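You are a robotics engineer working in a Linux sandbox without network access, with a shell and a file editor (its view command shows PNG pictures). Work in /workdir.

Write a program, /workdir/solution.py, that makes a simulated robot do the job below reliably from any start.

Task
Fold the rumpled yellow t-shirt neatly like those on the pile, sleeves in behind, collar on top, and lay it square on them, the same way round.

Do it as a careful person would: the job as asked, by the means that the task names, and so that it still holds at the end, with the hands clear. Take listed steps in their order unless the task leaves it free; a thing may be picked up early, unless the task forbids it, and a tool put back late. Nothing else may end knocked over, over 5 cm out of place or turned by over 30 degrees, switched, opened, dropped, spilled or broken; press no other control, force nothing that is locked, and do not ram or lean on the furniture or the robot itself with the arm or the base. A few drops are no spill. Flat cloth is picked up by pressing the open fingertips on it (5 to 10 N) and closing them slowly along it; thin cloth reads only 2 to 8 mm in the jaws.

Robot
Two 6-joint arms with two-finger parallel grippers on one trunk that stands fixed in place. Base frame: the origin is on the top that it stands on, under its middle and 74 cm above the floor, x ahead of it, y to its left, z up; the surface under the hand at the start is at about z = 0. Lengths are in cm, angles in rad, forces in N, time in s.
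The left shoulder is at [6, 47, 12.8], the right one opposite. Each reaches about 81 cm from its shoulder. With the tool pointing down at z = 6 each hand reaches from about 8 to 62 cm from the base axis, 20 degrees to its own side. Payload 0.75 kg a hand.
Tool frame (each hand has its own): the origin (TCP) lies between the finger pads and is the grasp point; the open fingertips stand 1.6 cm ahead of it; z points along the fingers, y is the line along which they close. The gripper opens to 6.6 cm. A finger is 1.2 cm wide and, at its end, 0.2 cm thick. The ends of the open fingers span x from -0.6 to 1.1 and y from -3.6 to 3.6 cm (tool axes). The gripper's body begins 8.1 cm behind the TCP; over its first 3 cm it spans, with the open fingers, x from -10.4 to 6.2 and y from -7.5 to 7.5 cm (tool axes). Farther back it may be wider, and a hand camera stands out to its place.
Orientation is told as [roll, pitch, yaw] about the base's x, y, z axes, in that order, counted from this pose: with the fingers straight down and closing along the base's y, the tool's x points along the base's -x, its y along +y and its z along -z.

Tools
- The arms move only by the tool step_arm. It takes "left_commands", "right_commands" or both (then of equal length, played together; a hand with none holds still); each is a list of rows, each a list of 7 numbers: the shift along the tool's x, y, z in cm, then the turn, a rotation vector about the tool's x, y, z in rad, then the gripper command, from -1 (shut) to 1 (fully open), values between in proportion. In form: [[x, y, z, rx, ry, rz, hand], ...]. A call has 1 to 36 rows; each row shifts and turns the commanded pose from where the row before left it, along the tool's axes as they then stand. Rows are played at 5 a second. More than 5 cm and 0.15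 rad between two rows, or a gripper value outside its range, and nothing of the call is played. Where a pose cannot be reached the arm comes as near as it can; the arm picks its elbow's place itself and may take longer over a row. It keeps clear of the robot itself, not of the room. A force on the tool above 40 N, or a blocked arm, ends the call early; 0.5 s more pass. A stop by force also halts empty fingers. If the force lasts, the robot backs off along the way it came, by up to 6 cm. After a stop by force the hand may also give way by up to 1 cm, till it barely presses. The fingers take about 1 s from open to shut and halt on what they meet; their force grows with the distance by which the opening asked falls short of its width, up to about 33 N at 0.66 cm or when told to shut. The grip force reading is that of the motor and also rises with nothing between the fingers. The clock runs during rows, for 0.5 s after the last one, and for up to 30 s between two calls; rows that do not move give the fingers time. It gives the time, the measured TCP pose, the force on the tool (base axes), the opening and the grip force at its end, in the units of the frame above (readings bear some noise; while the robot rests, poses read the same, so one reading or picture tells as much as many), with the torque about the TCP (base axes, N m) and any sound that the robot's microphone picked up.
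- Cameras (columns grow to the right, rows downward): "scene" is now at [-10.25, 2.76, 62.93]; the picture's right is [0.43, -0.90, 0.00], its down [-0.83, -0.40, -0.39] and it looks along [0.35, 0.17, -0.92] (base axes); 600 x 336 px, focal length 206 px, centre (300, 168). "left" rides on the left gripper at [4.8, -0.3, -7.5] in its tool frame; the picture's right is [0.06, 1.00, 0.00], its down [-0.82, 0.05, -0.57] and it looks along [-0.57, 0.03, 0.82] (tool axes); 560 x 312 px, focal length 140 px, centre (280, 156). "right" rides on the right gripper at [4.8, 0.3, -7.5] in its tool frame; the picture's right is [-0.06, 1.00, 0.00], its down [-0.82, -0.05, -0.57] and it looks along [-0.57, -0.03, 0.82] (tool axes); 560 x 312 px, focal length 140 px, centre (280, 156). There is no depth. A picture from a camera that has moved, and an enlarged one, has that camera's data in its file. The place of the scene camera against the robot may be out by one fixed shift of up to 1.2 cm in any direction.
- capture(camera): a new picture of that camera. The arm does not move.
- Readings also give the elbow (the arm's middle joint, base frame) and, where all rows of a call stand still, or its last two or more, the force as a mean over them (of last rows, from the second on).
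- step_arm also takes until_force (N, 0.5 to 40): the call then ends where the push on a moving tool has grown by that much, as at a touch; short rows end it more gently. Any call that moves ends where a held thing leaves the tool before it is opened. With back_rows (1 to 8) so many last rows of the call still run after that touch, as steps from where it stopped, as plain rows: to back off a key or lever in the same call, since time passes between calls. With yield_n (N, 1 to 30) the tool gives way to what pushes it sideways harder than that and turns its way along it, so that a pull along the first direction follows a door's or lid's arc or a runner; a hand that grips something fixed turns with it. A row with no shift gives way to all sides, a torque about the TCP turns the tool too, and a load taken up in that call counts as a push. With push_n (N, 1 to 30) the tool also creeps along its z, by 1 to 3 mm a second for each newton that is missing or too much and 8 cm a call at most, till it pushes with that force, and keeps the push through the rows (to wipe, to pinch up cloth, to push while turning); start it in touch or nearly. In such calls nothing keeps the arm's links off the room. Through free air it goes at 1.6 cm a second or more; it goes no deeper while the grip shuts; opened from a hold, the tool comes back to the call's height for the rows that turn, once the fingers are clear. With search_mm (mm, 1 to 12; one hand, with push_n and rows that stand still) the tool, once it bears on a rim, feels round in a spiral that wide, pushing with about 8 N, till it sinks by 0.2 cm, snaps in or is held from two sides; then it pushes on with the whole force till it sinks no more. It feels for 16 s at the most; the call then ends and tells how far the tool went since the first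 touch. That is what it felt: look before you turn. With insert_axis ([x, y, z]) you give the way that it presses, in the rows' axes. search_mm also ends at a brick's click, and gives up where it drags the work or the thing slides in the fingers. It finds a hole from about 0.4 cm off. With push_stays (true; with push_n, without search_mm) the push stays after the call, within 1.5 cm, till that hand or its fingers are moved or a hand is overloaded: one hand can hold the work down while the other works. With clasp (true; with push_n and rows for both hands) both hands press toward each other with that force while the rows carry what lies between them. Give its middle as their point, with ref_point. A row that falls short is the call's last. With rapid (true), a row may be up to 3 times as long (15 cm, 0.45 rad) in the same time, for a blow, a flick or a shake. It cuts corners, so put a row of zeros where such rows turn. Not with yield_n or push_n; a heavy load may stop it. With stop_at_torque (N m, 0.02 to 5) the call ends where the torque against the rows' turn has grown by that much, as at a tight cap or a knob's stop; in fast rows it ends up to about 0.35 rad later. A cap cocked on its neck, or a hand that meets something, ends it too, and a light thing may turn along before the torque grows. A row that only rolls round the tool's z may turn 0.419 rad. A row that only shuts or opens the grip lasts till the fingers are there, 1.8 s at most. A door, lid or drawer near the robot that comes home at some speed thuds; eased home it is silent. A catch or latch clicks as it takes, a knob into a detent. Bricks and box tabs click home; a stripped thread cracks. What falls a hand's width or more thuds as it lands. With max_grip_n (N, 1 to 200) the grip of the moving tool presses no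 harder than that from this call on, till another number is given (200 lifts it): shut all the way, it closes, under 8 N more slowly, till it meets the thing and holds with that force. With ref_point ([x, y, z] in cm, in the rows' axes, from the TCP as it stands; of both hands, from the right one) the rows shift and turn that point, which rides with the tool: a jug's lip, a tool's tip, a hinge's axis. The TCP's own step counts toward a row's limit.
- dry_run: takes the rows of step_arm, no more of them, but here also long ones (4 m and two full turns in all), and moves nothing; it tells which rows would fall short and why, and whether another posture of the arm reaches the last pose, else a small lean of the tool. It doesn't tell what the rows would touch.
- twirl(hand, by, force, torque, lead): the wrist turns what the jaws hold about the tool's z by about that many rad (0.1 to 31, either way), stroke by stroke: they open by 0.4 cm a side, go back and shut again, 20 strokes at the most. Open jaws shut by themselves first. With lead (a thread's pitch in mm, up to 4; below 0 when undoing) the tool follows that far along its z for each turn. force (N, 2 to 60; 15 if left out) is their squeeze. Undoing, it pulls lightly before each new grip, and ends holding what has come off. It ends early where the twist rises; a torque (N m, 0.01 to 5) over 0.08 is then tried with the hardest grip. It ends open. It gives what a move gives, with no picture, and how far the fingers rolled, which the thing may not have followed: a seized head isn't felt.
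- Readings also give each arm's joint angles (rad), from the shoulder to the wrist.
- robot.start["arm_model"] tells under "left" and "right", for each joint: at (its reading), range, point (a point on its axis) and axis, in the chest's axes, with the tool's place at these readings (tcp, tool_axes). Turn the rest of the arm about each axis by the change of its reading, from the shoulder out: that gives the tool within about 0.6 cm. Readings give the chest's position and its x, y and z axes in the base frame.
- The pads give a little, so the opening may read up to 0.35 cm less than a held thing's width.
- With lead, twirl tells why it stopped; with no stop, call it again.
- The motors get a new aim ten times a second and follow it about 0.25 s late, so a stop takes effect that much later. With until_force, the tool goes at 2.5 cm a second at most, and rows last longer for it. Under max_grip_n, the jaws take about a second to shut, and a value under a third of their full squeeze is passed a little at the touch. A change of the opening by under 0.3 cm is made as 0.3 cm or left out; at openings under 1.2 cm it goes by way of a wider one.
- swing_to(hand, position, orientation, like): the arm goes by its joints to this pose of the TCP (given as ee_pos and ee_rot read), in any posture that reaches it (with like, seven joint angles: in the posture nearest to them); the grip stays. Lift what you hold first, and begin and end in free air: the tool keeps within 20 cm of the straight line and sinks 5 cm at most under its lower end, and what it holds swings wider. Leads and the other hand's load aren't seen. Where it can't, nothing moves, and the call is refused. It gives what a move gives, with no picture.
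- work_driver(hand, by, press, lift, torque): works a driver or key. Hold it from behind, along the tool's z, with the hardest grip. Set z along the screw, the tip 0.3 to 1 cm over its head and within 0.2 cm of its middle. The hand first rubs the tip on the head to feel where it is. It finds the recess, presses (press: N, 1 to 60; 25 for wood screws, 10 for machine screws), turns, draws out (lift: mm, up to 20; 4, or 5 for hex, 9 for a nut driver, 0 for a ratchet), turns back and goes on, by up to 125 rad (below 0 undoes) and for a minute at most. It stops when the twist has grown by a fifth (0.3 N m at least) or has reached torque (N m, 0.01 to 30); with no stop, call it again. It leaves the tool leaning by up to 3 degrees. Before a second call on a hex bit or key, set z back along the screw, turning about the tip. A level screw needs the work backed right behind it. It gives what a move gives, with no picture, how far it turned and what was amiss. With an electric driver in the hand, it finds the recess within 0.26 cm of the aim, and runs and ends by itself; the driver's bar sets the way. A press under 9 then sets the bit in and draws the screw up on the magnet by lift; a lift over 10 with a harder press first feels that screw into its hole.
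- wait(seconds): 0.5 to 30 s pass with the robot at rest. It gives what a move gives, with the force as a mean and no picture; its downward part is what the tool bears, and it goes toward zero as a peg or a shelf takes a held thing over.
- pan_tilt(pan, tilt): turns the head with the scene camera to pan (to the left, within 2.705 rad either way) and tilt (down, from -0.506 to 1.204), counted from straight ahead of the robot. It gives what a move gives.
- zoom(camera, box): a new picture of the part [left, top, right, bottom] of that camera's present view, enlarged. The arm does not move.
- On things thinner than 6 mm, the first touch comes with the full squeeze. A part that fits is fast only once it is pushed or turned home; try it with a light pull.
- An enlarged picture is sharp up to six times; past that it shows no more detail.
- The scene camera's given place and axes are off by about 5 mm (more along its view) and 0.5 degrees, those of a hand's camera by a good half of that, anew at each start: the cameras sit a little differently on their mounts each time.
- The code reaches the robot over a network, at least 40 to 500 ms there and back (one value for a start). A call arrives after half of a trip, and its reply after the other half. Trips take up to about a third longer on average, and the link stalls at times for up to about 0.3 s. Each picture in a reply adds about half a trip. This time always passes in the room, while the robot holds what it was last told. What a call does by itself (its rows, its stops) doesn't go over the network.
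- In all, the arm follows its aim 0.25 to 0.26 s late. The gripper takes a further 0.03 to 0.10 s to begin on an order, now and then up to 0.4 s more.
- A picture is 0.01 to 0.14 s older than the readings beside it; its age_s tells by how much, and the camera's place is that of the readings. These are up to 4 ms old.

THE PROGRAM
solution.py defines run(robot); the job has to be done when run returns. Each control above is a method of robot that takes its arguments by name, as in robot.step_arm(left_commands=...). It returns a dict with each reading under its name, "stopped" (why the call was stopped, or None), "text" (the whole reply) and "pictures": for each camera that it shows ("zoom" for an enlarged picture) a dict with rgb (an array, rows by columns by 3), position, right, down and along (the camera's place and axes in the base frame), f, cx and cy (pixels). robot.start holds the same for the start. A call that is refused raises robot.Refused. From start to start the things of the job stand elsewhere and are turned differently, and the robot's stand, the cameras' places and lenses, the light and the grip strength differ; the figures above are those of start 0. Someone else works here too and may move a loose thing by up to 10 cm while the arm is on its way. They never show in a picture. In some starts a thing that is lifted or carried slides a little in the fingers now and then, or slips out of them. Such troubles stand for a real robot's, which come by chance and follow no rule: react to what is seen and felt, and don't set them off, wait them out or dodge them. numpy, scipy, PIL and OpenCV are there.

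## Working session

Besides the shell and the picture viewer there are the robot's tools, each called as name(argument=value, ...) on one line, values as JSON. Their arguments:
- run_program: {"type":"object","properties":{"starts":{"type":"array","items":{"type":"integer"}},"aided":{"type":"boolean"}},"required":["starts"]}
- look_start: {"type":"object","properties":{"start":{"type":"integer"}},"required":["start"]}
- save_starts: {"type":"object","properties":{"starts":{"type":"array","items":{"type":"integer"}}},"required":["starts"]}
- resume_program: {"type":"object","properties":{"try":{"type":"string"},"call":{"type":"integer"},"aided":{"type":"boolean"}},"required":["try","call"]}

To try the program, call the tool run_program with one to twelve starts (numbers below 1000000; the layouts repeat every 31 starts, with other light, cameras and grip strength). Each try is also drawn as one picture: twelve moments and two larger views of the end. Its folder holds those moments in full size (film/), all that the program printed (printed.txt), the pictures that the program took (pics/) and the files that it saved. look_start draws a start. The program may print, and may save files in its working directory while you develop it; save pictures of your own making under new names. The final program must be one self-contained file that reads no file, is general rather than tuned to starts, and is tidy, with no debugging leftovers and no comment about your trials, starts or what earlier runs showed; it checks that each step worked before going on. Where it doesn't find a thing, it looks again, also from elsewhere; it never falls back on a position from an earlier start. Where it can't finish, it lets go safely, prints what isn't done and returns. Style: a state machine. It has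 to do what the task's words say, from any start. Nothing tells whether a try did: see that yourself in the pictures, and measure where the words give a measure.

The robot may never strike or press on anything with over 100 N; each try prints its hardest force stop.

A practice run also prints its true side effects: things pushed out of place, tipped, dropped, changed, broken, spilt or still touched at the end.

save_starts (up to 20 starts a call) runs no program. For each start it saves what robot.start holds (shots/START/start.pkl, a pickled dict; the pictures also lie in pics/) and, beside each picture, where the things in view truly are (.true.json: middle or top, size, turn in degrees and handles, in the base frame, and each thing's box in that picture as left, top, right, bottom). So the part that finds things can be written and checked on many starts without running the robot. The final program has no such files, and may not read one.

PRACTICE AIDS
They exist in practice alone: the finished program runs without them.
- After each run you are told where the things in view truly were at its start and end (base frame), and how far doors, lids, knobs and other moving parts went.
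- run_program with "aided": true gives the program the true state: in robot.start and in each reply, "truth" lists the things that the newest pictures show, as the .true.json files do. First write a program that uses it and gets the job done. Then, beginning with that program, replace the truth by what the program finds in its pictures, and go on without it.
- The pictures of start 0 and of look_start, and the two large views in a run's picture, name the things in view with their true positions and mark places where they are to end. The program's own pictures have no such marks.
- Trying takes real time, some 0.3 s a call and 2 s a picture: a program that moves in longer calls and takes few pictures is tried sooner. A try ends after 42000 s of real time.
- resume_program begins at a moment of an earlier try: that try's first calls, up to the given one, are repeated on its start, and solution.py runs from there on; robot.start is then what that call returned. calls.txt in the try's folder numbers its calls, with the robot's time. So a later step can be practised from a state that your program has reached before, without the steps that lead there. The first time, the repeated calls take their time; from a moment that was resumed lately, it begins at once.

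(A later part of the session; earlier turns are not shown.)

```bash
cd /workdir; cat src/f_plan.py; sed -n 1,110p src/h_survey.py
```

```text
# ---------------------------------------------------------------- planning

TWIST_STEP = math.radians(10)
TWISTS = TWIST_STEP * np.arange(-14, 15)
TILTS = np.radians(np.arange(-30, 51, 5))
LEANS = turn([(0, 0, 0)] + [angle * at_height(direction(azimuth), 0.0) for angle in np.radians(np.arange(12, 100, 12))
                            for azimuth in np.radians(np.arange(0, 360, 20))])


def pose_costs(side, point, axes, pile, partner=None):
    """How awkward poses are: out of reach, or near the post, the pile, the table or the other hand."""
    span, stoop, bend, forearm = arm_posture(side, point + 1.0 * UP, axes)
    roll = np.arctan2((forearm * axes[..., 1]).sum(-1), -(forearm * axes[..., 0]).sum(-1))
    cost = 8 * excess(span - WRIST_REACH + 0.3) + 0.1 * excess(span - 55) + 1000 * excess(stoop - STOOP + 0.02)
    cost += 100 * excess(bend - WRIST_BEND + 0.08)
    cost += 50 * excess(LEAST_DROOP + 0.1 - droop_of(forearm, axes)) + 30 * excess(np.abs(roll) - 2.5)
    hull = point + np.swapaxes(axes @ GRIPPER_HULL.T, -1, -2)
    arm = (point - HAND * axes[..., 2])[..., None, :] - forearm[..., None, :] * np.array([[0], [9], [18]])
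    cost += 0.2 * excess(16 - np.linalg.norm(arm[..., 0, :2] - SHOULDER[side][:2], axis=-1))
    gap = np.minimum(post_distance(hull).min(-1), post_distance(arm).min(-1) - 3.5)
    cost += 0.5 * excess(5 - gap) + 15 * excess(POST_GAP - gap)
    cost += 5 * excess(1 - hull[..., 2].min(-1))
    if pile.distance(point) < 25 and point[2] < 25:
        cost += 5 * excess(2 - np.maximum(pile.distance(hull), hull[..., 2] - Pile.HEIGHT).min(-1))
    if partner is not None:
        middle = (point[:2] + partner[:2]) / 2
        cost += 3 * excess(((hull[..., :2] - middle) @ unit(partner[:2] - middle)).max(-1) + 2.0)
    return cost + (1.0 if point[2] < 10 else 0.3) * (1 + axes[..., 2, 2]) + (point[2] < 10) * 2 * axes[..., 2, 1] ** 2


class Pinch:
    """Where the fingers are to pinch, and the heading of the line along which they close."""

    def __init__(self, point, closing, height=0.3, strictness=4.0):
        self.point, self.closing, self.strictness = at_height(point, height), closing, strictness


class Plan:
    """Poses for one hand or two along legs of points, so that the cloth in the fingers is twisted little.

    A hand starts with a Pinch or from the pose in which it holds cloth already. A leg gives each
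    hand an array of points.
    """

    def __init__(self, pile, starts, legs, twist_cost=1.0):
        self.pile, self.twist_cost, sides = pile, twist_cost, list(starts)
        first = {side: start.point if isinstance(start, Pinch) else start[0] for side, start in starts.items()}
        lines = {side: np.vstack([first[side]] + [leg[side] for leg in legs]) for side in sides}
        ends = np.cumsum([0] + [len(leg[sides[0]]) for leg in legs])
        self.cost, poses = 0.0, {}
        for side in sides:
            cost, axes = self._axes_along(side, starts[side], lines[side], lines.get(OTHER[side]))
            self.cost += cost
            poses[side] = list(zip(lines[side], axes))
        self.starts = {side: poses[side][0] for side in sides}
        self.legs = [{side: poses[side][a + 1:b + 1] for side in sides} for a, b in zip(ends, ends[1:])]

    def _axes_along(self, side, start, points, partners):
        """Chooses first the yaw at each point and then the lean, each time for the whole way at once."""
        pinching = isinstance(start, Pinch)
        if partners is None:
            partners, turns = [None] * len(points), np.zeros(len(points))
        else:
            turns = np.unwrap([heading(between) for between in partners - points])
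        natural = (start.closing - QUARTER if pinching else yaw_of(start[1])) + turns - turns[0]
        bearings = np.unwrap([bearing(side, point) for point in points])
        yaws = list((bearings + wrapped(natural - bearings, TWIST_STEP))[:, None] + TWISTS)
        options = [LEANS @ tool_axes(yaw[:, None], 0.0) for yaw in yaws]
        if pinching:
            options[0] = tool_axes(yaws[0][:, None], TILTS)
            first = start.strictness * wrapped(yaws[0] - natural[0], math.pi) ** 2 + 0.15 * TWISTS ** 2
        else:
            yaws[0] = bearings[:1] + wrapped(natural[0] - bearings[0])
            options[0], first = start[1][None, None], 0.0
        costs = [pose_costs(side, *stop) for stop in zip(points, options, itertools.repeat(self.pile), partners)]
        twists = [after - before[:, None] for before, after in zip(yaws, yaws[1:])]
        total, chosen = cheapest_chain(
            [first + costs[0].min(1)] + [0.35 * (cost.min(1) + 0.05 * TWISTS ** 2) for cost in costs[1:]],
            [3 * self.twist_cost * (twist - shared) ** 2 + 50 * excess(np.abs(twist) - 1)
             for twist, shared in zip(twists, np.diff(turns))])
        options = [option[index] for option, index in zip(options, chosen)]
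        _, leans = cheapest_chain([cost[index] * (1 if k else 4) for k, (cost, index) in enumerate(zip(costs, chosen))],
                                  [6 * (1 - before[..., 2] @ after[..., 2].T) for before, after in zip(options, options[1:])])
        return total, [option[index] for option, index in zip(options, leans)]


class EdgePlan(Plan):
    """Poses for hands that hold folded cloth by its creases, each with one finger under it.

    A tool scoops rolled over its crease, swivelled or leaning along it if its arm needs that. Then it
    rolls on about the crease and pitches by up to droop as the cloth comes to hang, but it keeps the
    crease from toeing in, which would buckle the fold. edge_of tells for each hand whether it holds
    the shirt's right crease (1) or its left one (-1); seats tells how hands sit that hold it already.
    """

    SEATS = [(15 * swivel ** 2 + 40 * lean ** 2,
              turn(way * swivel * UP) @ turn((0, -math.radians(32), 0)) @ turn((way * lean, 0, 0)) @ tool_axes(yaw, 0.0))
             for swivel, lean in np.radians([(0, 0), (12, 0), (24, 0), (0, 15), (12, 15), (0, 28), (12, 28)])
             for way in ((1, -1) if swivel or lean else (1,)) for yaw in (QUARTER, -QUARTER)]
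    ROLL, PITCH, TOE = np.radians(np.mgrid[0:55:9, -75:16:15, -12:19:6].reshape(3, -1))

    def __init__(self, pile, starts, legs, edge_of, droop=0.0, seats=None):
        self.edge_of, self.droop, self.seats = edge_of, droop, dict(seats or {})
        super().__init__(pile, starts, legs)

    def _axes_along(self, side, start, points, partners):
        edge = self.edge_of[side]
        bends = (turn(np.outer(self.PITCH, (-edge, 0, 0))) @ turn(np.outer(self.TOE, -edge * UP))
                 @ turn(np.outer(self.ROLL, (0, -1, 0))))
        hanging = np.clip((points[:, 2] - points[-1, 2]) / 6, 0, 1)
        strains = [(10 + 20 * (share == 0)) * (self.PITCH + self.droop * share) ** 2 + 3 * (self.ROLL - 0.25) ** 2
                   + (3 - 2 * share) * (15 * (self.TOE + 0.08) ** 2 + 100 * excess(self.TOE)) for share in hanging]
        if partners is None:
            partners, headings = [None] * len(points), [start.closing] * len(points)
            strains = [100 * (self.PITCH ** 2 + self.TOE ** 2 + self.ROLL ** 2)] * len(points)
        else:
            headings = [heading(between) for between in partners - points]
        best = math.inf, None, None
        for cost, seat in [self.seats[side]] if side in self.seats else self.SEATS:
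            first = (turn(headings[0] * UP) @ seat if isinstance(start, Pinch) else start[1])[None]
            costs = [cost + pose_costs(side, points[0], first, self.pile, partners[0])]
            if costs[0] > best[0]:
                continue
            options = [first] + [turn(angle * UP) @ bends @ seat for angle in headings[1:]]
            costs += [0.35 * (pose_costs(side, point, option, self.pile, partner) + strain)
                      for point, option, partner, strain in list(zip(points, options, partners, strains))[1:]]
            if sum(each.min() for each in costs) > best[0]:
                continue
            steps = [3 - before.reshape(-1, 9) @ after.reshape(-1, 9).T for before, after in zip(options, options[1:])]
            total, chosen = cheapest_chain(costs, [3 * step + 20 * excess(step - 1) for step in steps])
            best = min(best, (total, [option[index] for option, index in zip(options, chosen)], (cost, seat)), key=cost_of)
        total, axes, self.seats[side] = best
        return total, axes


def cost_of(option):
    return option[0]


def cheapest_chain(costs, step_costs):
    """One choice from each list of costs, so that they and the steps between them cost least: (cost, choices)."""
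    total, came_from = costs[0], []
    for cost, step in zip(costs[1:], step_costs):
        ways = total[:, None] + step
        came_from.append(ways.argmin(0))
        total = ways.min(0) + cost
    chosen = [total.argmin()]
    for links in reversed(came_from):
        chosen.insert(0, links[chosen[0]])
    return float(total.min()), chosen


def slope_down(length, drag, end_height=1.2):
    """The profile, as (way still to go, height), on which hanging cloth of this length is laid down."""
    share = np.linspace(0, 1, 9)
    return np.stack([(length + drag) * (1 - share), end_height + (length + 2.5 - end_height) * (1 - share ** 1.35)], -1)


def lay_points(spot, way, profile):
    """The points of a hand that follows a profile along a way and ends above spot."""
    return at_height(np.asarray(spot)[:2] - profile[:, :1] * way, profile[:, 1])


def post_gap(side, points, height):
    """How far ahead of the post an arm passes on its way to points at this height; negative if it passes behind."""
    shoulder = SHOULDER[side][:2]
    offset = points[..., :2] - shoulder
    post = POST_FOOT[:2] + np.multiply.outer((height + 8) / POST_TOP[2], (POST_TOP - POST_FOOT)[:2]) - shoulder
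    share = np.clip((offset * post).sum(-1) / ((offset * offset).sum(-1) + 1e-6), 0, 1)
    nearest = share[..., None] * offset - post
    return np.linalg.norm(nearest, axis=-1) * np.where((share < 1) & (nearest[..., 0] < 0), -1, 1)


def detour(side, points):
    """The shifts that take points out of the zone above the shoulder and keep the arm off the post."""
    offset = points[..., :2] - SHOULDER[side][:2]
    shift = unit(offset) * np.maximum(20 - np.linalg.norm(offset, axis=-1, keepdims=True), 0)
    shift[..., 0] += 1.2 * np.maximum(15 - post_gap(side, points, points[..., 2]), 0)
    return at_height(shift, 0.0)


def with_detour(ways, weights):
    """The ways of two hands, shifted alike as far as either of them needs it."""
    left, right = (detour(side, ways[side]) for side in SIDES)
    shift = np.where(np.abs(left) > np.abs(right), left, right) * np.reshape(weights, (-1, 1))
    return {side: way + shift for side, way in ways.items()}


def lift_points(starts, ends, count=6):
    """Ways on which two hands rise early, turn about each other and keep the cloth between them spread."""
    share = np.linspace(0, 1, count + 1)[1:]
    first, last = (pair["left"] - pair["right"] for pair in (starts, ends))
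    angles = heading(first) + share ** 1.5 * wrapped(heading(last) - heading(first))
    spans = np.interp(share, (0, 1), (np.linalg.norm(first[:2]), np.linalg.norm(last[:2])))
    start, end = sum(starts.values()) / 2, sum(ends.values()) / 2
    middles = start + (end - start) * np.stack([share ** 1.5, share ** 1.5, 1 - (1 - share) ** 2], -1)
    ways = {side: middles + at_height(SIGN[side] * spans[:, None] / 2 * direction(angles), 0.0) for side in SIDES}
    ways = {side: way + np.outer(SIGN[side] * share * last[2] / 2, UP) for side, way in ways.items()}
    return with_detour(ways, np.minimum(3 * (1 - share), 1))


def hang_points(starts, ends):
    """Ways on which two hands lift cloth from their pinches into a hang."""
    raised = {side: at_height(starts[side], max(starts[side][2], 3) + 1) for side in SIDES}
    lift = lift_points(raised, ends)
    return {side: np.vstack([raised[side], lift[side]]) for side in SIDES}


def hang_and_lay(starts, ends, way, profile):
    """Two legs: from the pinches up into a hang, and from there down along a profile to the ends."""
    lay = {side: lay_points(ends[side], way, profile) for side in SIDES}
    return [hang_points(starts, {side: lay[side][0] for side in SIDES}), {side: lay[side][1:] for side in SIDES}]


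# ---------------------------------------------------------------- where to work

def reach_cost(side, points, height=0.0):
    """How awkward it is for a hand to work above these points of the table."""
    distance = np.linalg.norm(points - SHOULDER[side][:2], axis=-1)
    stretch = np.hypot(distance, max(height - 13, 0)) - 0.5 * min(height, 14)
    return (0.01 * excess(stretch - 56) + 0.5 * excess(stretch - 69) + 0.2 * excess(22 - distance)
            + 0.5 * excess(12 - post_gap(side, points, height)))


def pair_cost(points, height=0.0):
    """How awkward it is for both hands to work above their points at once."""
    cost = 30 * excess(-0.1 - unit(points["left"] - points["right"])[..., 1])
    for side in SIDES:
        arm, other = (points[each] - SHOULDER[side][:2] for each in (side, OTHER[side]))
        share = np.clip((other * arm).sum(-1) / ((arm * arm).sum(-1) + 1e-6), 0, 1)
        cost += reach_cost(side, points[side], height)
        cost += 0.1 * excess(13 - np.linalg.norm(other - share[..., None] * arm, axis=-1))
    return cost


def snug_cost(points):
    """How awkward it is for hands that work close together to lean away from each other."""
    return sum(20 * excess(0.2 - (unit(points[side] - points[OTHER[side]])
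                                  * unit(SHOULDER[side][:2] - points[side])).sum(-1)) for side in SIDES)


def both_ways(first, second):
    """The two ways to share two things out between the hands."""
    return [{"left": first, "right": second}, {"left": second, "right": first}]


class Floor:
    """How ill each point of the table suits cloth that only lies there, and cloth that has to be seen and pinched."""

    def __init__(self, eyes):
        points = TABLE_GRID.points()
        self.edge = edge = eyes.table.top.field
        self.things = things = np.minimum(eyes.table.things.field, eyes.pile.distance(points))
        hidden = eyes.behind_pile(eyes.PILE_MARGIN).field
        self.blocked = excess(1.5 - things) + 0.03 * excess(5 - things)
        self.loose = 0.15 * np.minimum(self.blocked, 16) + 0.08 * np.clip(edge + 2, 0, 12) + 0.1 * np.clip(2 - hidden, 0, 4)
        post = np.min([post_distance(at_height(points, height)) for height in (8, 18, 28)], 0)
        self.snags = 0.06 * np.minimum(excess(3 - things), 25) + 0.12 * excess(5 - post)
        self.firm = excess(2.5 - np.minimum(things, hidden)) + excess(edge + 2.5) + 0.05 * excess(edge + 6)
        self.middles = points[(self.firm < 0.5) & (np.abs(points[..., 1]) < 44) & (points[..., 0] > 0) & (points % 2 == 0).all(-1)]
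        room = np.minimum(things, -edge) - 0.3 * np.linalg.norm(points - (25, 0), axis=-1)
        self.middle = points.reshape(-1, 2)[room.argmax()]


class Places:
    """Frames on the table, each with a cost, and the further costs of working in them."""

    def __init__(self, floor, origins, angles, costs):
        self.floor, self.origins, self.angles, self.costs = floor, origins, angles, costs
        self.v = direction(angles)
        self.u = self.v[:, ::-1] * (1, -1)

    @classmethod
    def free_for(cls, floor, body, sleeves):
        """The frames in which a shirt lies fairly free, given the points of its body and of its sleeves, which may ride up on things."""
        origins, angles, costs = [], [], []
        for angle in np.radians(np.arange(-180, 180, 7.5)):
            turned = Frame((0, 0), angle).world(np.vstack([body, sleeves]))
            origins.append(floor.middles - turned.mean(0))
            angles.append(np.full(len(floor.middles), angle))
            points = origins[-1][:, None] + turned
            costs.append(TABLE_GRID.pick(floor.loose, points).sum(1) + TABLE_GRID.pick(floor.blocked, points[:, :len(body)]).max(1)
                         + 0.01 * np.linalg.norm(floor.middles - (20, 0), axis=1))
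        costs = np.concatenate(costs)
        kept = costs < costs.min() + 30
        return cls(floor, np.vstack(origins)[kept], np.concatenate(angles)[kept], costs[kept])

    def world(self, local):
        return self.origins + local[0] * self.u + local[1] * self.v

    def pair(self, spots, shift=(0, 0), height=0.0):
        """The cost in each frame of having the hands above these spots."""
        return pair_cost({side: self.world(np.add(spot, shift)) for side, spot in spots.items()}, height)

    def firm(self, *spots):
        """The cost in each frame of needing these spots on the table and in plain view."""
        return sum(TABLE_GRID.pick(self.floor.firm, self.world(spot)) for spot in spots)

    def snags(self, *spots):
        """The cost in each frame of having cloth swing past these spots."""
        return sum(TABLE_GRID.pick(self.floor.snags, self.world(spot)) for spot in spots)

    def lay(self, spots, way, profile):
        """The cost in each frame of laying cloth down along a way, with the hands ending on these spots."""
        back, between = -profile[0, 0] * np.array(way), spots["left"] - spots["right"]
        curtain = spots["right"] + np.outer(np.linspace(-0.08, 1.08, 8), between)
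        snags = self.snags(*(spot + share * back for spot in curtain for share in (0.6, 0.8, 1)))
        return self.pair(spots) + self.pair(spots, back, profile[0, 1]) + snags

    def scoop(self, creases):
        """The cost in each frame of having the hands scoop up the creases at these spots, leaning in from either side."""
        cost = self.pair(creases) + snug_cost({side: self.world(spot) for side, spot in creases.items()})
        for side, spot in creases.items():
            span = np.linalg.norm(at_height(self.world(spot + (7 * np.sign(spot[0]), 0)), 19) - SHOULDER[side], axis=-1)
            cost += self.room_to_scoop(spot) + 0.05 * excess(span - 53) + excess(span - 57.5)
        return cost

    def room_to_scoop(self, spot):
        """The cost in each frame of scooping up the crease at this spot: the hand needs room, its outer finger the table."""
        beside = np.array([self.world(spot + (np.sign(spot[0]) * u, v)) for u in (1, 4.5, 8) for v in (-2, 2)])
        overhang = TABLE_GRID.pick(self.floor.edge, self.world(spot + (2 * np.sign(spot[0]), 0)))
        return excess(0.8 - TABLE_GRID.pick(self.floor.things, beside).min(0)) + 5 * excess(overhang + 1.5) + self.firm(spot)
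```

```bash
cd /workdir; sed -n 110,255p src/h_survey.py; ls runs/033_start167 | head -50; head -c 1500 runs/033_start167/calls.txt
```

```text
        return excess(0.8 - TABLE_GRID.pick(self.floor.things, beside).min(0)) + 5 * excess(overhang + 1.5) + self.firm(spot)

    def best(self, costs):
        total = self.costs + costs
        return float(total.min()), Frame(self.origins[total.argmin()], self.angles[total.argmin()])


# The shirt's parts and pinches in its own frame, and the ways of the hands as (way still to go, height).
BODY = lattice(np.linspace(-HALF_WIDTH, HALF_WIDTH, 9), np.linspace(-LENGTH, -2, 11))
SLEEVES = np.array([(way * u, v) for way in (1, -1) for u, v in ((19, -7), (24, -10), (18, -12), (21.5, -14), (19, -18))])
LEFT_CUFF, RIGHT_CUFF, CHEST_SPOTS = (-24.5, -10.2), (24.5, -10.2), ((-6.5, -4.2), (6.5, -4.2))
NECK_SPOT, SHOULDER_SPOT, CORNER_SPOT = np.array([6.6, -2.8]), (12.3, -4.0), (13.4, HEM_PINCH)
SHEET_SLOPE = slope_down(40, 6)
DIAGONAL_SLOPE = slope_down(30, 6, 1.5)
TRAIL_SLOPE = slope_down(51, 4, 6)
HALF_LEVEL, GRIP_FROM_FOLD, HALF_FOLD_TRAVEL = -22.1, 5.4, 23.0
HALF_FOLD_RISE = np.array([(25, 4), (29, 8.5), (35, 12.5)])
HALF_FOLD_SLOPE = np.array([(24, 13), (15, 13), (9.5, 12.5), (5.5, 9), (2.5, 5.3), (0, 1.5)])
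PACKET_HANG, PACKET_SLOPE = 17.8, np.array([(-15, 18.5), (-15, 14.5), (-12.3, 10.7), (-9.3, 7.3), (-6, 4.2), (-2.8, 1.8), (0, 0)])
FAN_SLOPE = np.array([(31, 20), (25, 16.5), (19, 12), (13, 7.5), (6.5, 3.3), (0, 0)])
FAN_PINCHES, FAN_CREASES = (CREASE + 0.35, HEM_CREASE - 0.2), (CREASE + 0.7, HEM_CREASE + 1.0)
RIDGE, BIGHT, FAN_DRAG = 2.0, 2.1, 5.0


def fan_way(pinch, crease):
    """A hand's way, as (offset from the middle line, height), that first drags the far side out and then folds back over it."""
    held = pinch - RIDGE
    height = held + crease - BIGHT
    return np.vstack([FAN_SLOPE + (-crease - FAN_DRAG - 0.23 * (held + crease), height),
                      np.linspace((-crease - 1, height), (held, 1.0), 5)])


class Diagonal(typing.NamedTuple):
    """The shirt as it is laid out between a cuff or a spot of its chest, held on one side (way), and the hem's far corner."""

    held: tuple
    way: int

    @property
    def shows_hem(self):
        return self.held in CHEST_SPOTS

    def _local(self, points):
        corner = np.array([-np.sign(self.held[0]) * HALF_WIDTH, -LENGTH])
        return Frame((self.held + corner) / 2, heading(self.held - corner) + QUARTER).local(points)

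    def place(self, points):
        """Where points of the shirt come to lie."""
        local = self._local(points)
        return np.stack([self.way * local[..., 0], -np.abs(local[..., 1])], -1)

    def face_up(self, points):
        return self.way * self._local(points)[..., 1] < 0


def fold_spots(way, top_hand):
    """The ends of a side's crease, shared out between the hands."""
    return {top_hand: np.array([way * CREASE, TOP_PINCH]), OTHER[top_hand]: np.array([way * HEM_CREASE, HEM_PINCH])}


def across(spot, right_hand):
    """A spot on the shirt's right and its mirror image, shared out between the hands."""
    return {right_hand: np.array(spot), OTHER[right_hand]: np.array(spot) * (-1, 1)}


class Survey:
    """The best places on this table for each step, as (cost, frame), with an eye to the steps that follow."""

    def __init__(self, eyes):
        self.pile, self.floor = eyes.pile, Floor(eyes)
        self.edge_of = {side: -int(SIGN[side]) if self.pile.frame.v[0] > 0 else int(SIGN[side]) for side in SIDES}
        self.strips = {key: place for way in (1, -1) for key, place in self._strips(way).items()}

    def _strips(self, way):
        """Where to lay the shirt as its sides are folded, by the side that is pinched and the hand at the collar."""
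        places = Places.free_for(self.floor, lattice(way * np.linspace(-11, 12, 7), np.linspace(-LENGTH, -1, 11)),
                                 lattice(way * np.array([-14, 16]), (-5, -15, -25, -38)))
        costs = places.firm(*lattice((-CREASE, CREASE), (TOP_PINCH, -22, HEM_PINCH)), (0, 0), (0, -LENGTH))
        costs += places.snags(*lattice(way * np.array([-13, 10, 15]), np.linspace(-LENGTH - 1, 0, 8)))
        costs += self._halving(places) + 0.3 * wrapped(places.angles - self.pile.frame.angle) ** 2
        top, hem = map(fan_way, FAN_PINCHES, FAN_CREASES)
        return {(way, side): places.best(costs + sum(
            places.pair({side: (way * top[k, 0], TOP_PINCH), OTHER[side]: (way * hem[k, 0], HEM_PINCH)}, height=(top[k, 1] + hem[k, 1]) / 2)
            for k in (0, len(FAN_SLOPE) - 1, -1))) for side in SIDES}

    def _halving(self, places):
        """The cost in each frame of folding a strip in half and scooping it up."""
        middle = {side: np.array([(CREASE - 2) * self.edge_of[side], HALF_LEVEL]) for side in SIDES}
        costs = places.pair(middle) + places.pair(middle, (0, -HALF_FOLD_TRAVEL))
        costs += places.pair(middle, (0, HALF_FOLD_RISE[-1, 0] - HALF_FOLD_TRAVEL), HALF_FOLD_RISE[-1, 1])
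        costs += snug_cost({side: places.world(spot + (0, -8)) for side, spot in middle.items()})
        costs += 0.5 * places.firm(*lattice((-CREASE, 0, CREASE), [HALF_LEVEL - HALF_FOLD_TRAVEL - 1]))
        costs += sum(0.3 * excess(13 - np.linalg.norm(places.world(spot - (0, HALF_FOLD_TRAVEL)), axis=1)) for spot in middle.values())
        cramped = [places.room_to_scoop(spot) for spot in lattice((-CREASE, CREASE), [HALF_LEVEL + GRIP_FROM_FOLD - HALF_FOLD_TRAVEL])]
        return costs + np.minimum(0.4 * np.maximum(*cramped), 4) + 0.5 * np.minimum(*cramped)

    def shifted(self, frame, shifts):
        return Places(self.floor, frame.world(shifts), np.full(len(shifts), frame.angle), 0.0)

    def packet(self, frame, creases, shifts):
        """How ill the hands could scoop up a folded shirt at these spots of its creases, after each of some shifts."""
        places = self.shifted(frame, shifts)
        return places.scoop(creases) + 0.15 * places.firm(*lattice((-CREASE, 0, CREASE), (0, HALF_LEVEL)))

    def _flat(self):
        """The places for the whole shirt, and the cost in each of going on to fold it."""
        places = Places.free_for(self.floor, BODY, SLEEVES)
        later = np.min([cost + places.pair(fold_spots(way, side))
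                        + places.firm(*fold_spots(way, side).values(), (way * 14, -LENGTH), (way * 14, -30))
                        for (way, side), (cost, _) in self.strips.items()], 0)
        return places, later + places.firm((-8, 0), (8, 0))

    @functools.cache
    def sheet(self, spot, right_hand):
        """Where to lay the whole shirt, held by its shoulders or by the corners of its hem."""
        places, later = self._flat
        way = (0, 1 if spot == SHOULDER_SPOT else -1)
        return places.best(later + places.lay(across(spot, right_hand), way, SHEET_SLOPE))

    def suits_hem(self):
        """Whether laying the shirt by its hem is not much more awkward here than by its shoulders."""
        hem, shoulders = (min(self.sheet(spot, hand)[0] for hand in SIDES) for spot in (CORNER_SPOT, SHOULDER_SPOT))
        return hem < shoulders + 15

    @functools.cache
    def diagonal(self, first, diagonal):
        """Where to lay the shirt out along a diagonal whose upper end is in the first hand."""
        spot, level = (CORNER_SPOT, -LENGTH) if diagonal.shows_hem else (SHOULDER_SPOT, -2)
        face_up = diagonal.face_up((0, level))
        places = Places.free_for(self.floor, diagonal.place(BODY[diagonal.face_up(BODY) == face_up]), diagonal.place(SLEEVES))
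        later = np.minimum(*(self.sheet(spot, hand)[0] + places.pair(
            {side: diagonal.place(point) for side, point in across(spot, hand).items()}) for hand in SIDES))
        later += places.firm(*diagonal.place(lattice((-spot[0], 0, spot[0]), [level])))
        if not face_up:
            later += 10 + min(self.sheet(CORNER_SPOT, hand)[0] for hand in SIDES) - min(self.strips.values(), key=cost_of)[0]
        return places.best(later + places.lay(across((diagonal.way * 24, 0), first), (0, 1), DIAGONAL_SLOPE))

    @functools.cache
    def trail(self, side, held):
        """Where one hand draws the shirt out by this spot, so that the other hand reaches its far end."""
        places = Places.free_for(self.floor, lattice((-6, 0, 6), np.arange(-48, -5, 4)), lattice([0], (-4, 0)))
        costs = sum(places.pair({side: (0, 0), OTHER[side]: (0, v)}) + places.firm((0, v)) for v in (-48, -38))
        costs += reach_cost(side, places.world((0, -TRAIL_SLOPE[0, 0])), TRAIL_SLOPE[0, 1])
        costs += min(self.diagonal(side, Diagonal(held, way))[0] for way in (1, -1))
        return places.best(costs + 4 * (1 - np.cos(places.angles - SIGN[side] * math.pi / 4)))
calls.txt
d01_look_shake_out.png
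d02_look_lay_by_shoulders.png
d03_look_fold_sides.png
d04_fan.png
d05_look_fold_in_half.png
d06_look_lay_on_pile.png
d07_held.png
d08_held.png
d09_held.png
d10_held.png
d11_held.png
d12_end.png
d13_look_lay_by_hem.png
d14_look_lay_by_shoulders.png
d15_look_fold_sides.png
d16_fan.png
d17_look_fold_in_half.png
d18_look_lay_on_pile.png
d19_held.png
d20_held.png
d21_held.png
d22_held.png
d23_held.png
d24_end.png
film.png
log.txt
printed.txt
solution.py
states.txt
times.txt
truth.txt
1 1.8 s pan_tilt
2 3.0 s step_arm
3 3.0 s capture
4 5.5 s step_arm
5 5.6 s zoom
6 5.8 s zoom
7 7.9 s step_arm
8 8.0 s zoom
9 8.2 s zoom
10 10.3 s step_arm
11 10.4 s capture
12 11.3 s zoom
13 16.2 s step_arm
14 17.4 s step_arm
15 19.5 s step_arm
16 21.0 s step_arm
17 23.2 s step_arm
18 25.4 s step_arm
19 27.4 s step_arm
20 29.2 s step_arm
21 31.0 s step_arm
22 31.1 s capture
23 31.2 s zoom
24 34.0 s step_arm
25 36.2 s step_arm
26 37.4 s step_arm
27 39.4 s step_arm
28 40.8 s step_arm
29 43.0 s step_arm
30 44.8 s step_arm
31 46.6 s step_arm
32 48.9 s step_arm
33 50.9 s step_arm
34 53.8 s step_arm
35 57.5 s step_arm
36 57.6 s capture
37 57.8 s zoom
38 60.9 s step_arm
39 63.4 s step_arm
40 64.4 s step_arm
41 65.2 s step_arm
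42 66.6 s step_arm
43 67.4 s step_arm
44 68.2 s step_arm
45 69.0 s step_arm
46 69.8 s step_arm
47 70.6 s step_arm
48 71.9 s step_arm
49 73.2 s step_arm
50 74.6 s step_arm
51 76.0 s step_arm
52 77.3 s step_arm
53 79.6 s step_arm
54 81.4 s step_arm
55 83.2 s step_arm
56 85.3 s step_arm
57 87.1 s step_arm
58 88.9 s step_arm
59 90.7 s step_arm
60 93.2 s step_arm
61 96.4 s step_arm
62 96.5 s capture
63 96.8 s zoom
64 100.4 s step_arm
65 102.6 s step_arm
66 103.8 s step_arm
67 105.8 s step_arm
68 107.2 s step_arm
69 109.4 s step_arm
70 111.4 s step_arm
71 113.3 s step_arm
72 114.9 s step_arm
73 116.3 s step_arm
74 116.4 s zoom
75 118.3 s step_arm
76 119.9 s step_arm
77 121.1 s step_arm
78 123.7 s step_arm
79 126.2 s step_arm
80 128.4 s step_arm
81 128.5 s capture
82 
```

```bash
cd /workdir; for s in 165 162 177 175 172 160 176; do echo "== $s"; cut -c1-150 runs/033_start$s/states.txt | grep -v -i "assess" | head -24; done
```

```text
== 165
12 {'correction': [-0.23506510062451524, 0.327902014824637, -0.3400959399792255, -0.003210074835308944, -0.004207583515270257, 0.0012454029442889303],
50 {'correction': [-0.23506510062451524, 0.327902014824637, -0.3400959399792255, -0.003210074835308944, -0.004207583515270257, 0.0012454029442889303],
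76 {'correction': [-0.23506510062451524, 0.327902014824637, -0.3400959399792255, -0.003210074835308944, -0.004207583515270257, 0.0012454029442889303],
102 {'correction': [-0.23506510062451524, 0.327902014824637, -0.3400959399792255, -0.003210074835308944, -0.004207583515270257, 0.0012454029442889303]
118 {'correction': [-0.23506510062451524, 0.327902014824637, -0.3400959399792255, -0.003210074835308944, -0.004207583515270257, 0.0012454029442889303]
133 {'correction': [-0.23506510062451524, 0.327902014824637, -0.3400959399792255, -0.003210074835308944, -0.004207583515270257, 0.0012454029442889303]
148 {'correction': [-0.23506510062451524, 0.327902014824637, -0.3400959399792255, -0.003210074835308944, -0.004207583515270257, 0.0012454029442889303]
166 {'correction': [-0.23506510062451524, 0.327902014824637, -0.3400959399792255, -0.003210074835308944, -0.004207583515270257, 0.0012454029442889303]
== 162
12 {'correction': [0.6025353142836735, 0.15111805304702267, -0.27176473835690385, 0.003786759376880667, 0.0001718796706963405, -0.0024183737421384277]
37 {'correction': [0.6025353142836735, 0.15111805304702267, -0.27176473835690385, 0.003786759376880667, 0.0001718796706963405, -0.0024183737421384277]
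52 {'correction': [0.6025353142836735, 0.15111805304702267, -0.27176473835690385, 0.003786759376880667, 0.0001718796706963405, -0.0024183737421384277]
70 {'correction': [0.6025353142836735, 0.15111805304702267, -0.27176473835690385, 0.003786759376880667, 0.0001718796706963405, -0.0024183737421384277]
84 {'correction': [0.6025353142836735, 0.15111805304702267, -0.27176473835690385, 0.003786759376880667, 0.0001718796706963405, -0.0024183737421384277]
140 {'correction': [0.6025353142836735, 0.15111805304702267, -0.27176473835690385, 0.003786759376880667, 0.0001718796706963405, -0.0024183737421384277
155 {'correction': [0.6025353142836735, 0.15111805304702267, -0.27176473835690385, 0.003786759376880667, 0.0001718796706963405, -0.0024183737421384277
170 {'correction': [0.6025353142836735, 0.15111805304702267, -0.27176473835690385, 0.003786759376880667, 0.0001718796706963405, -0.0024183737421384277
== 177
12 {'correction': [0.42818675788398763, -0.4143005271883056, -0.6977711100894509, 0.0015478231959096388, 0.004538356433978624, 0.0010895780598315634],
43 {'correction': [0.42818675788398763, -0.4143005271883056, -0.6977711100894509, 0.0015478231959096388, 0.004538356433978624, 0.0010895780598315634],
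59 {'correction': [0.42818675788398763, -0.4143005271883056, -0.6977711100894509, 0.0015478231959096388, 0.004538356433978624, 0.0010895780598315634],
77 {'correction': [0.42818675788398763, -0.4143005271883056, -0.6977711100894509, 0.0015478231959096388, 0.004538356433978624, 0.0010895780598315634],
92 {'correction': [0.42818675788398763, -0.4143005271883056, -0.6977711100894509, 0.0015478231959096388, 0.004538356433978624, 0.0010895780598315634],
116 {'correction': [0.42818675788398763, -0.4143005271883056, -0.6977711100894509, 0.0015478231959096388, 0.004538356433978624, 0.0010895780598315634]
137 {'correction': [0.42818675788398763, -0.4143005271883056, -0.6977711100894509, 0.0015478231959096388, 0.004538356433978624, 0.0010895780598315634]
197 {'correction': [0.42818675788398763, -0.4143005271883056, -0.6977711100894509, 0.0015478231959096388, 0.004538356433978624, 0.0010895780598315634]
== 175
12 {'correction': [0.4390145015988541, -0.23021535918635896, -0.8724274452167404, 0.0026862812893612706, 0.003499576538525798, -0.00521566712777995], 
36 {'correction': [0.4390145015988541, -0.23021535918635896, -0.8724274452167404, 0.0026862812893612706, 0.003499576538525798, -0.00521566712777995], 
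52 {'correction': [0.4390145015988541, -0.23021535918635896, -0.8724274452167404, 0.0026862812893612706, 0.003499576538525798, -0.00521566712777995], 
67 {'correction': [0.4390145015988541, -0.23021535918635896, -0.8724274452167404, 0.0026862812893612706, 0.003499576538525798, -0.00521566712777995], 
85 {'correction': [0.4390145015988541, -0.23021535918635896, -0.8724274452167404, 0.0026862812893612706, 0.003499576538525798, -0.00521566712777995], 
99 {'correction': [0.4390145015988541, -0.23021535918635896, -0.8724274452167404, 0.0026862812893612706, 0.003499576538525798, -0.00521566712777995], 
116 {'correction': [0.4390145015988541, -0.23021535918635896, -0.8724274452167404, 0.0026862812893612706, 0.003499576538525798, -0.00521566712777995],
151 {'correction': [0.4390145015988541, -0.23021535918635896, -0.8724274452167404, 0.0026862812893612706, 0.003499576538525798, -0.00521566712777995],
== 172
12 {'correction': [-0.3513953183018584, -0.39337872431323506, -0.04489290013456447, -0.00448863341090373, 0.0022112624651274546, 0.0009031617159204509
36 {'correction': [-0.3513953183018584, -0.39337872431323506, -0.04489290013456447, -0.00448863341090373, 0.0022112624651274546, 0.0009031617159204509
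52 {'correction': [-0.3513953183018584, -0.39337872431323506, -0.04489290013456447, -0.00448863341090373, 0.0022112624651274546, 0.0009031617159204509
67 {'correction': [-0.3513953183018584, -0.39337872431323506, -0.04489290013456447, -0.00448863341090373, 0.0022112624651274546, 0.0009031617159204509
85 {'correction': [-0.3513953183018584, -0.39337872431323506, -0.04489290013456447, -0.00448863341090373, 0.0022112624651274546, 0.0009031617159204509
99 {'correction': [-0.3513953183018584, -0.39337872431323506, -0.04489290013456447, -0.00448863341090373, 0.0022112624651274546, 0.0009031617159204509
135 {'correction': [-0.3513953183018584, -0.39337872431323506, -0.04489290013456447, -0.00448863341090373, 0.0022112624651274546, 0.000903161715920450
163 {'correction': [-0.3513953183018584, -0.39337872431323506, -0.04489290013456447, -0.00448863341090373, 0.0022112624651274546, 0.000903161715920450
179 {'correction': [-0.3513953183018584, -0.39337872431323506, -0.04489290013456447, -0.00448863341090373, 0.0022112624651274546, 0.000903161715920450
194 {'correction': [-0.3513953183018584, -0.39337872431323506, -0.04489290013456447, -0.00448863341090373, 0.0022112624651274546, 0.000903161715920450
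212 {'correction': [-0.3513953183018584, -0.39337872431323506, -0.04489290013456447, -0.00448863341090373, 0.0022112624651274546, 0.000903161715920450
== 160
12 {'correction': [-0.23776419742824106, 0.017600162691914972, 0.5585817536259792, 0.005837888194532639, -0.00046398866694471346, 0.007812290709854622
36 {'correction': [-0.23776419742824106, 0.017600162691914972, 0.5585817536259792, 0.005837888194532639, -0.00046398866694471346, 0.007812290709854622
52 {'correction': [-0.23776419742824106, 0.017600162691914972, 0.5585817536259792, 0.005837888194532639, -0.00046398866694471346, 0.007812290709854622
70 {'correction': [-0.23776419742824106, 0.017600162691914972, 0.5585817536259792, 0.005837888194532639, -0.00046398866694471346, 0.007812290709854622
84 {'correction': [-0.23776419742824106, 0.017600162691914972, 0.5585817536259792, 0.005837888194532639, -0.00046398866694471346, 0.007812290709854622
111 {'correction': [-0.23776419742824106, 0.017600162691914972, 0.5585817536259792, 0.005837888194532639, -0.00046398866694471346, 0.00781229070985462
126 {'correction': [-0.23776419742824106, 0.017600162691914972, 0.5585817536259792, 0.005837888194532639, -0.00046398866694471346, 0.00781229070985462
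142 {'correction': [-0.23776419742824106, 0.017600162691914972, 0.5585817536259792, 0.005837888194532639, -0.00046398866694471346, 0.00781229070985462
157 {'correction': [-0.23776419742824106, 0.017600162691914972, 0.5585817536259792, 0.005837888194532639, -0.00046398866694471346, 0.00781229070985462
173 {'correction': [-0.23776419742824106, 0.017600162691914972, 0.5585817536259792, 0.005837888194532639, -0.00046398866694471346, 0.00781229070985462
193 {'correction': [-0.23776419742824106, 0.017600162691914972, 0.5585817536259792, 0.005837888194532639, -0.00046398866694471346, 0.00781229070985462
207 {'correction': [-0.23776419742824106, 0.017600162691914972, 0.5585817536259792, 0.005837888194532639, -0.00046398866694471346, 0.00781229070985462
222 {'correction': [-0.23776419742824106, 0.017600162691914972, 0.5585817536259792, 0.005837888194532639, -0.00046398866694471346, 0.00781229070985462
260 {'correction': [-0.23776419742824106, 0.017600162691914972, 0.5585817536259792, 0.005837888194532639, -0.00046398866694471346, 0.00781229070985462
== 176
12 {'correction': [-0.08580794539548393, 0.12015853638367019, -0.27380081008555773, 0.002980579405510699, 0.0010657394316430265, -0.004503813626544814
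37 {'correction': [-0.08580794539548393, 0.12015853638367019, -0.27380081008555773, 0.002980579405510699, 0.0010657394316430265, -0.004503813626544814
53 {'correction': [-0.08580794539548393, 0.12015853638367019, -0.27380081008555773, 0.002980579405510699, 0.0010657394316430265, -0.004503813626544814
73 {'correction': [-0.08580794539548393, 0.12015853638367019, -0.27380081008555773, 0.002980579405510699, 0.0010657394316430265, -0.004503813626544814
92 {'correction': [-0.08580794539548393, 0.12015853638367019, -0.27380081008555773, 0.002980579405510699, 0.0010657394316430265, -0.004503813626544814
107 {'correction': [-0.08580794539548393, 0.12015853638367019, -0.27380081008555773, 0.002980579405510699, 0.0010657394316430265, -0.00450381362654481
133 {'correction': [-0.08580794539548393, 0.12015853638367019, -0.27380081008555773, 0.002980579405510699, 0.0010657394316430265, -0.00450381362654481
148 {'correction': [-0.08580794539548393, 0.12015853638367019, -0.27380081008555773, 0.002980579405510699, 0.0010657394316430265, -0.00450381362654481
163 {'correction': [-0.08580794539548393, 0.12015853638367019, -0.27380081008555773, 0.002980579405510699, 0.0010657394316430265, -0.00450381362654481
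179 {'correction': [-0.08580794539548393, 0.12015853638367019, -0.27380081008555773, 0.002980579405510699, 0.0010657394316430265, -0.00450381362654481
199 {'correction': [-0.08580794539548393, 0.12015853638367019, -0.27380081008555773, 0.002980579405510699, 0.0010657394316430265, -0.00450381362654481
214 {'correction': [-0.08580794539548393, 0.12015853638367019, -0.27380081008555773, 0.002980579405510699, 0.0010657394316430265, -0.00450381362654481
252 {'correction': [-0.08580794539548393, 0.12015853638367019, -0.27380081008555773, 0.002980579405510699, 0.0010657394316430265, -0.00450381362654481
```

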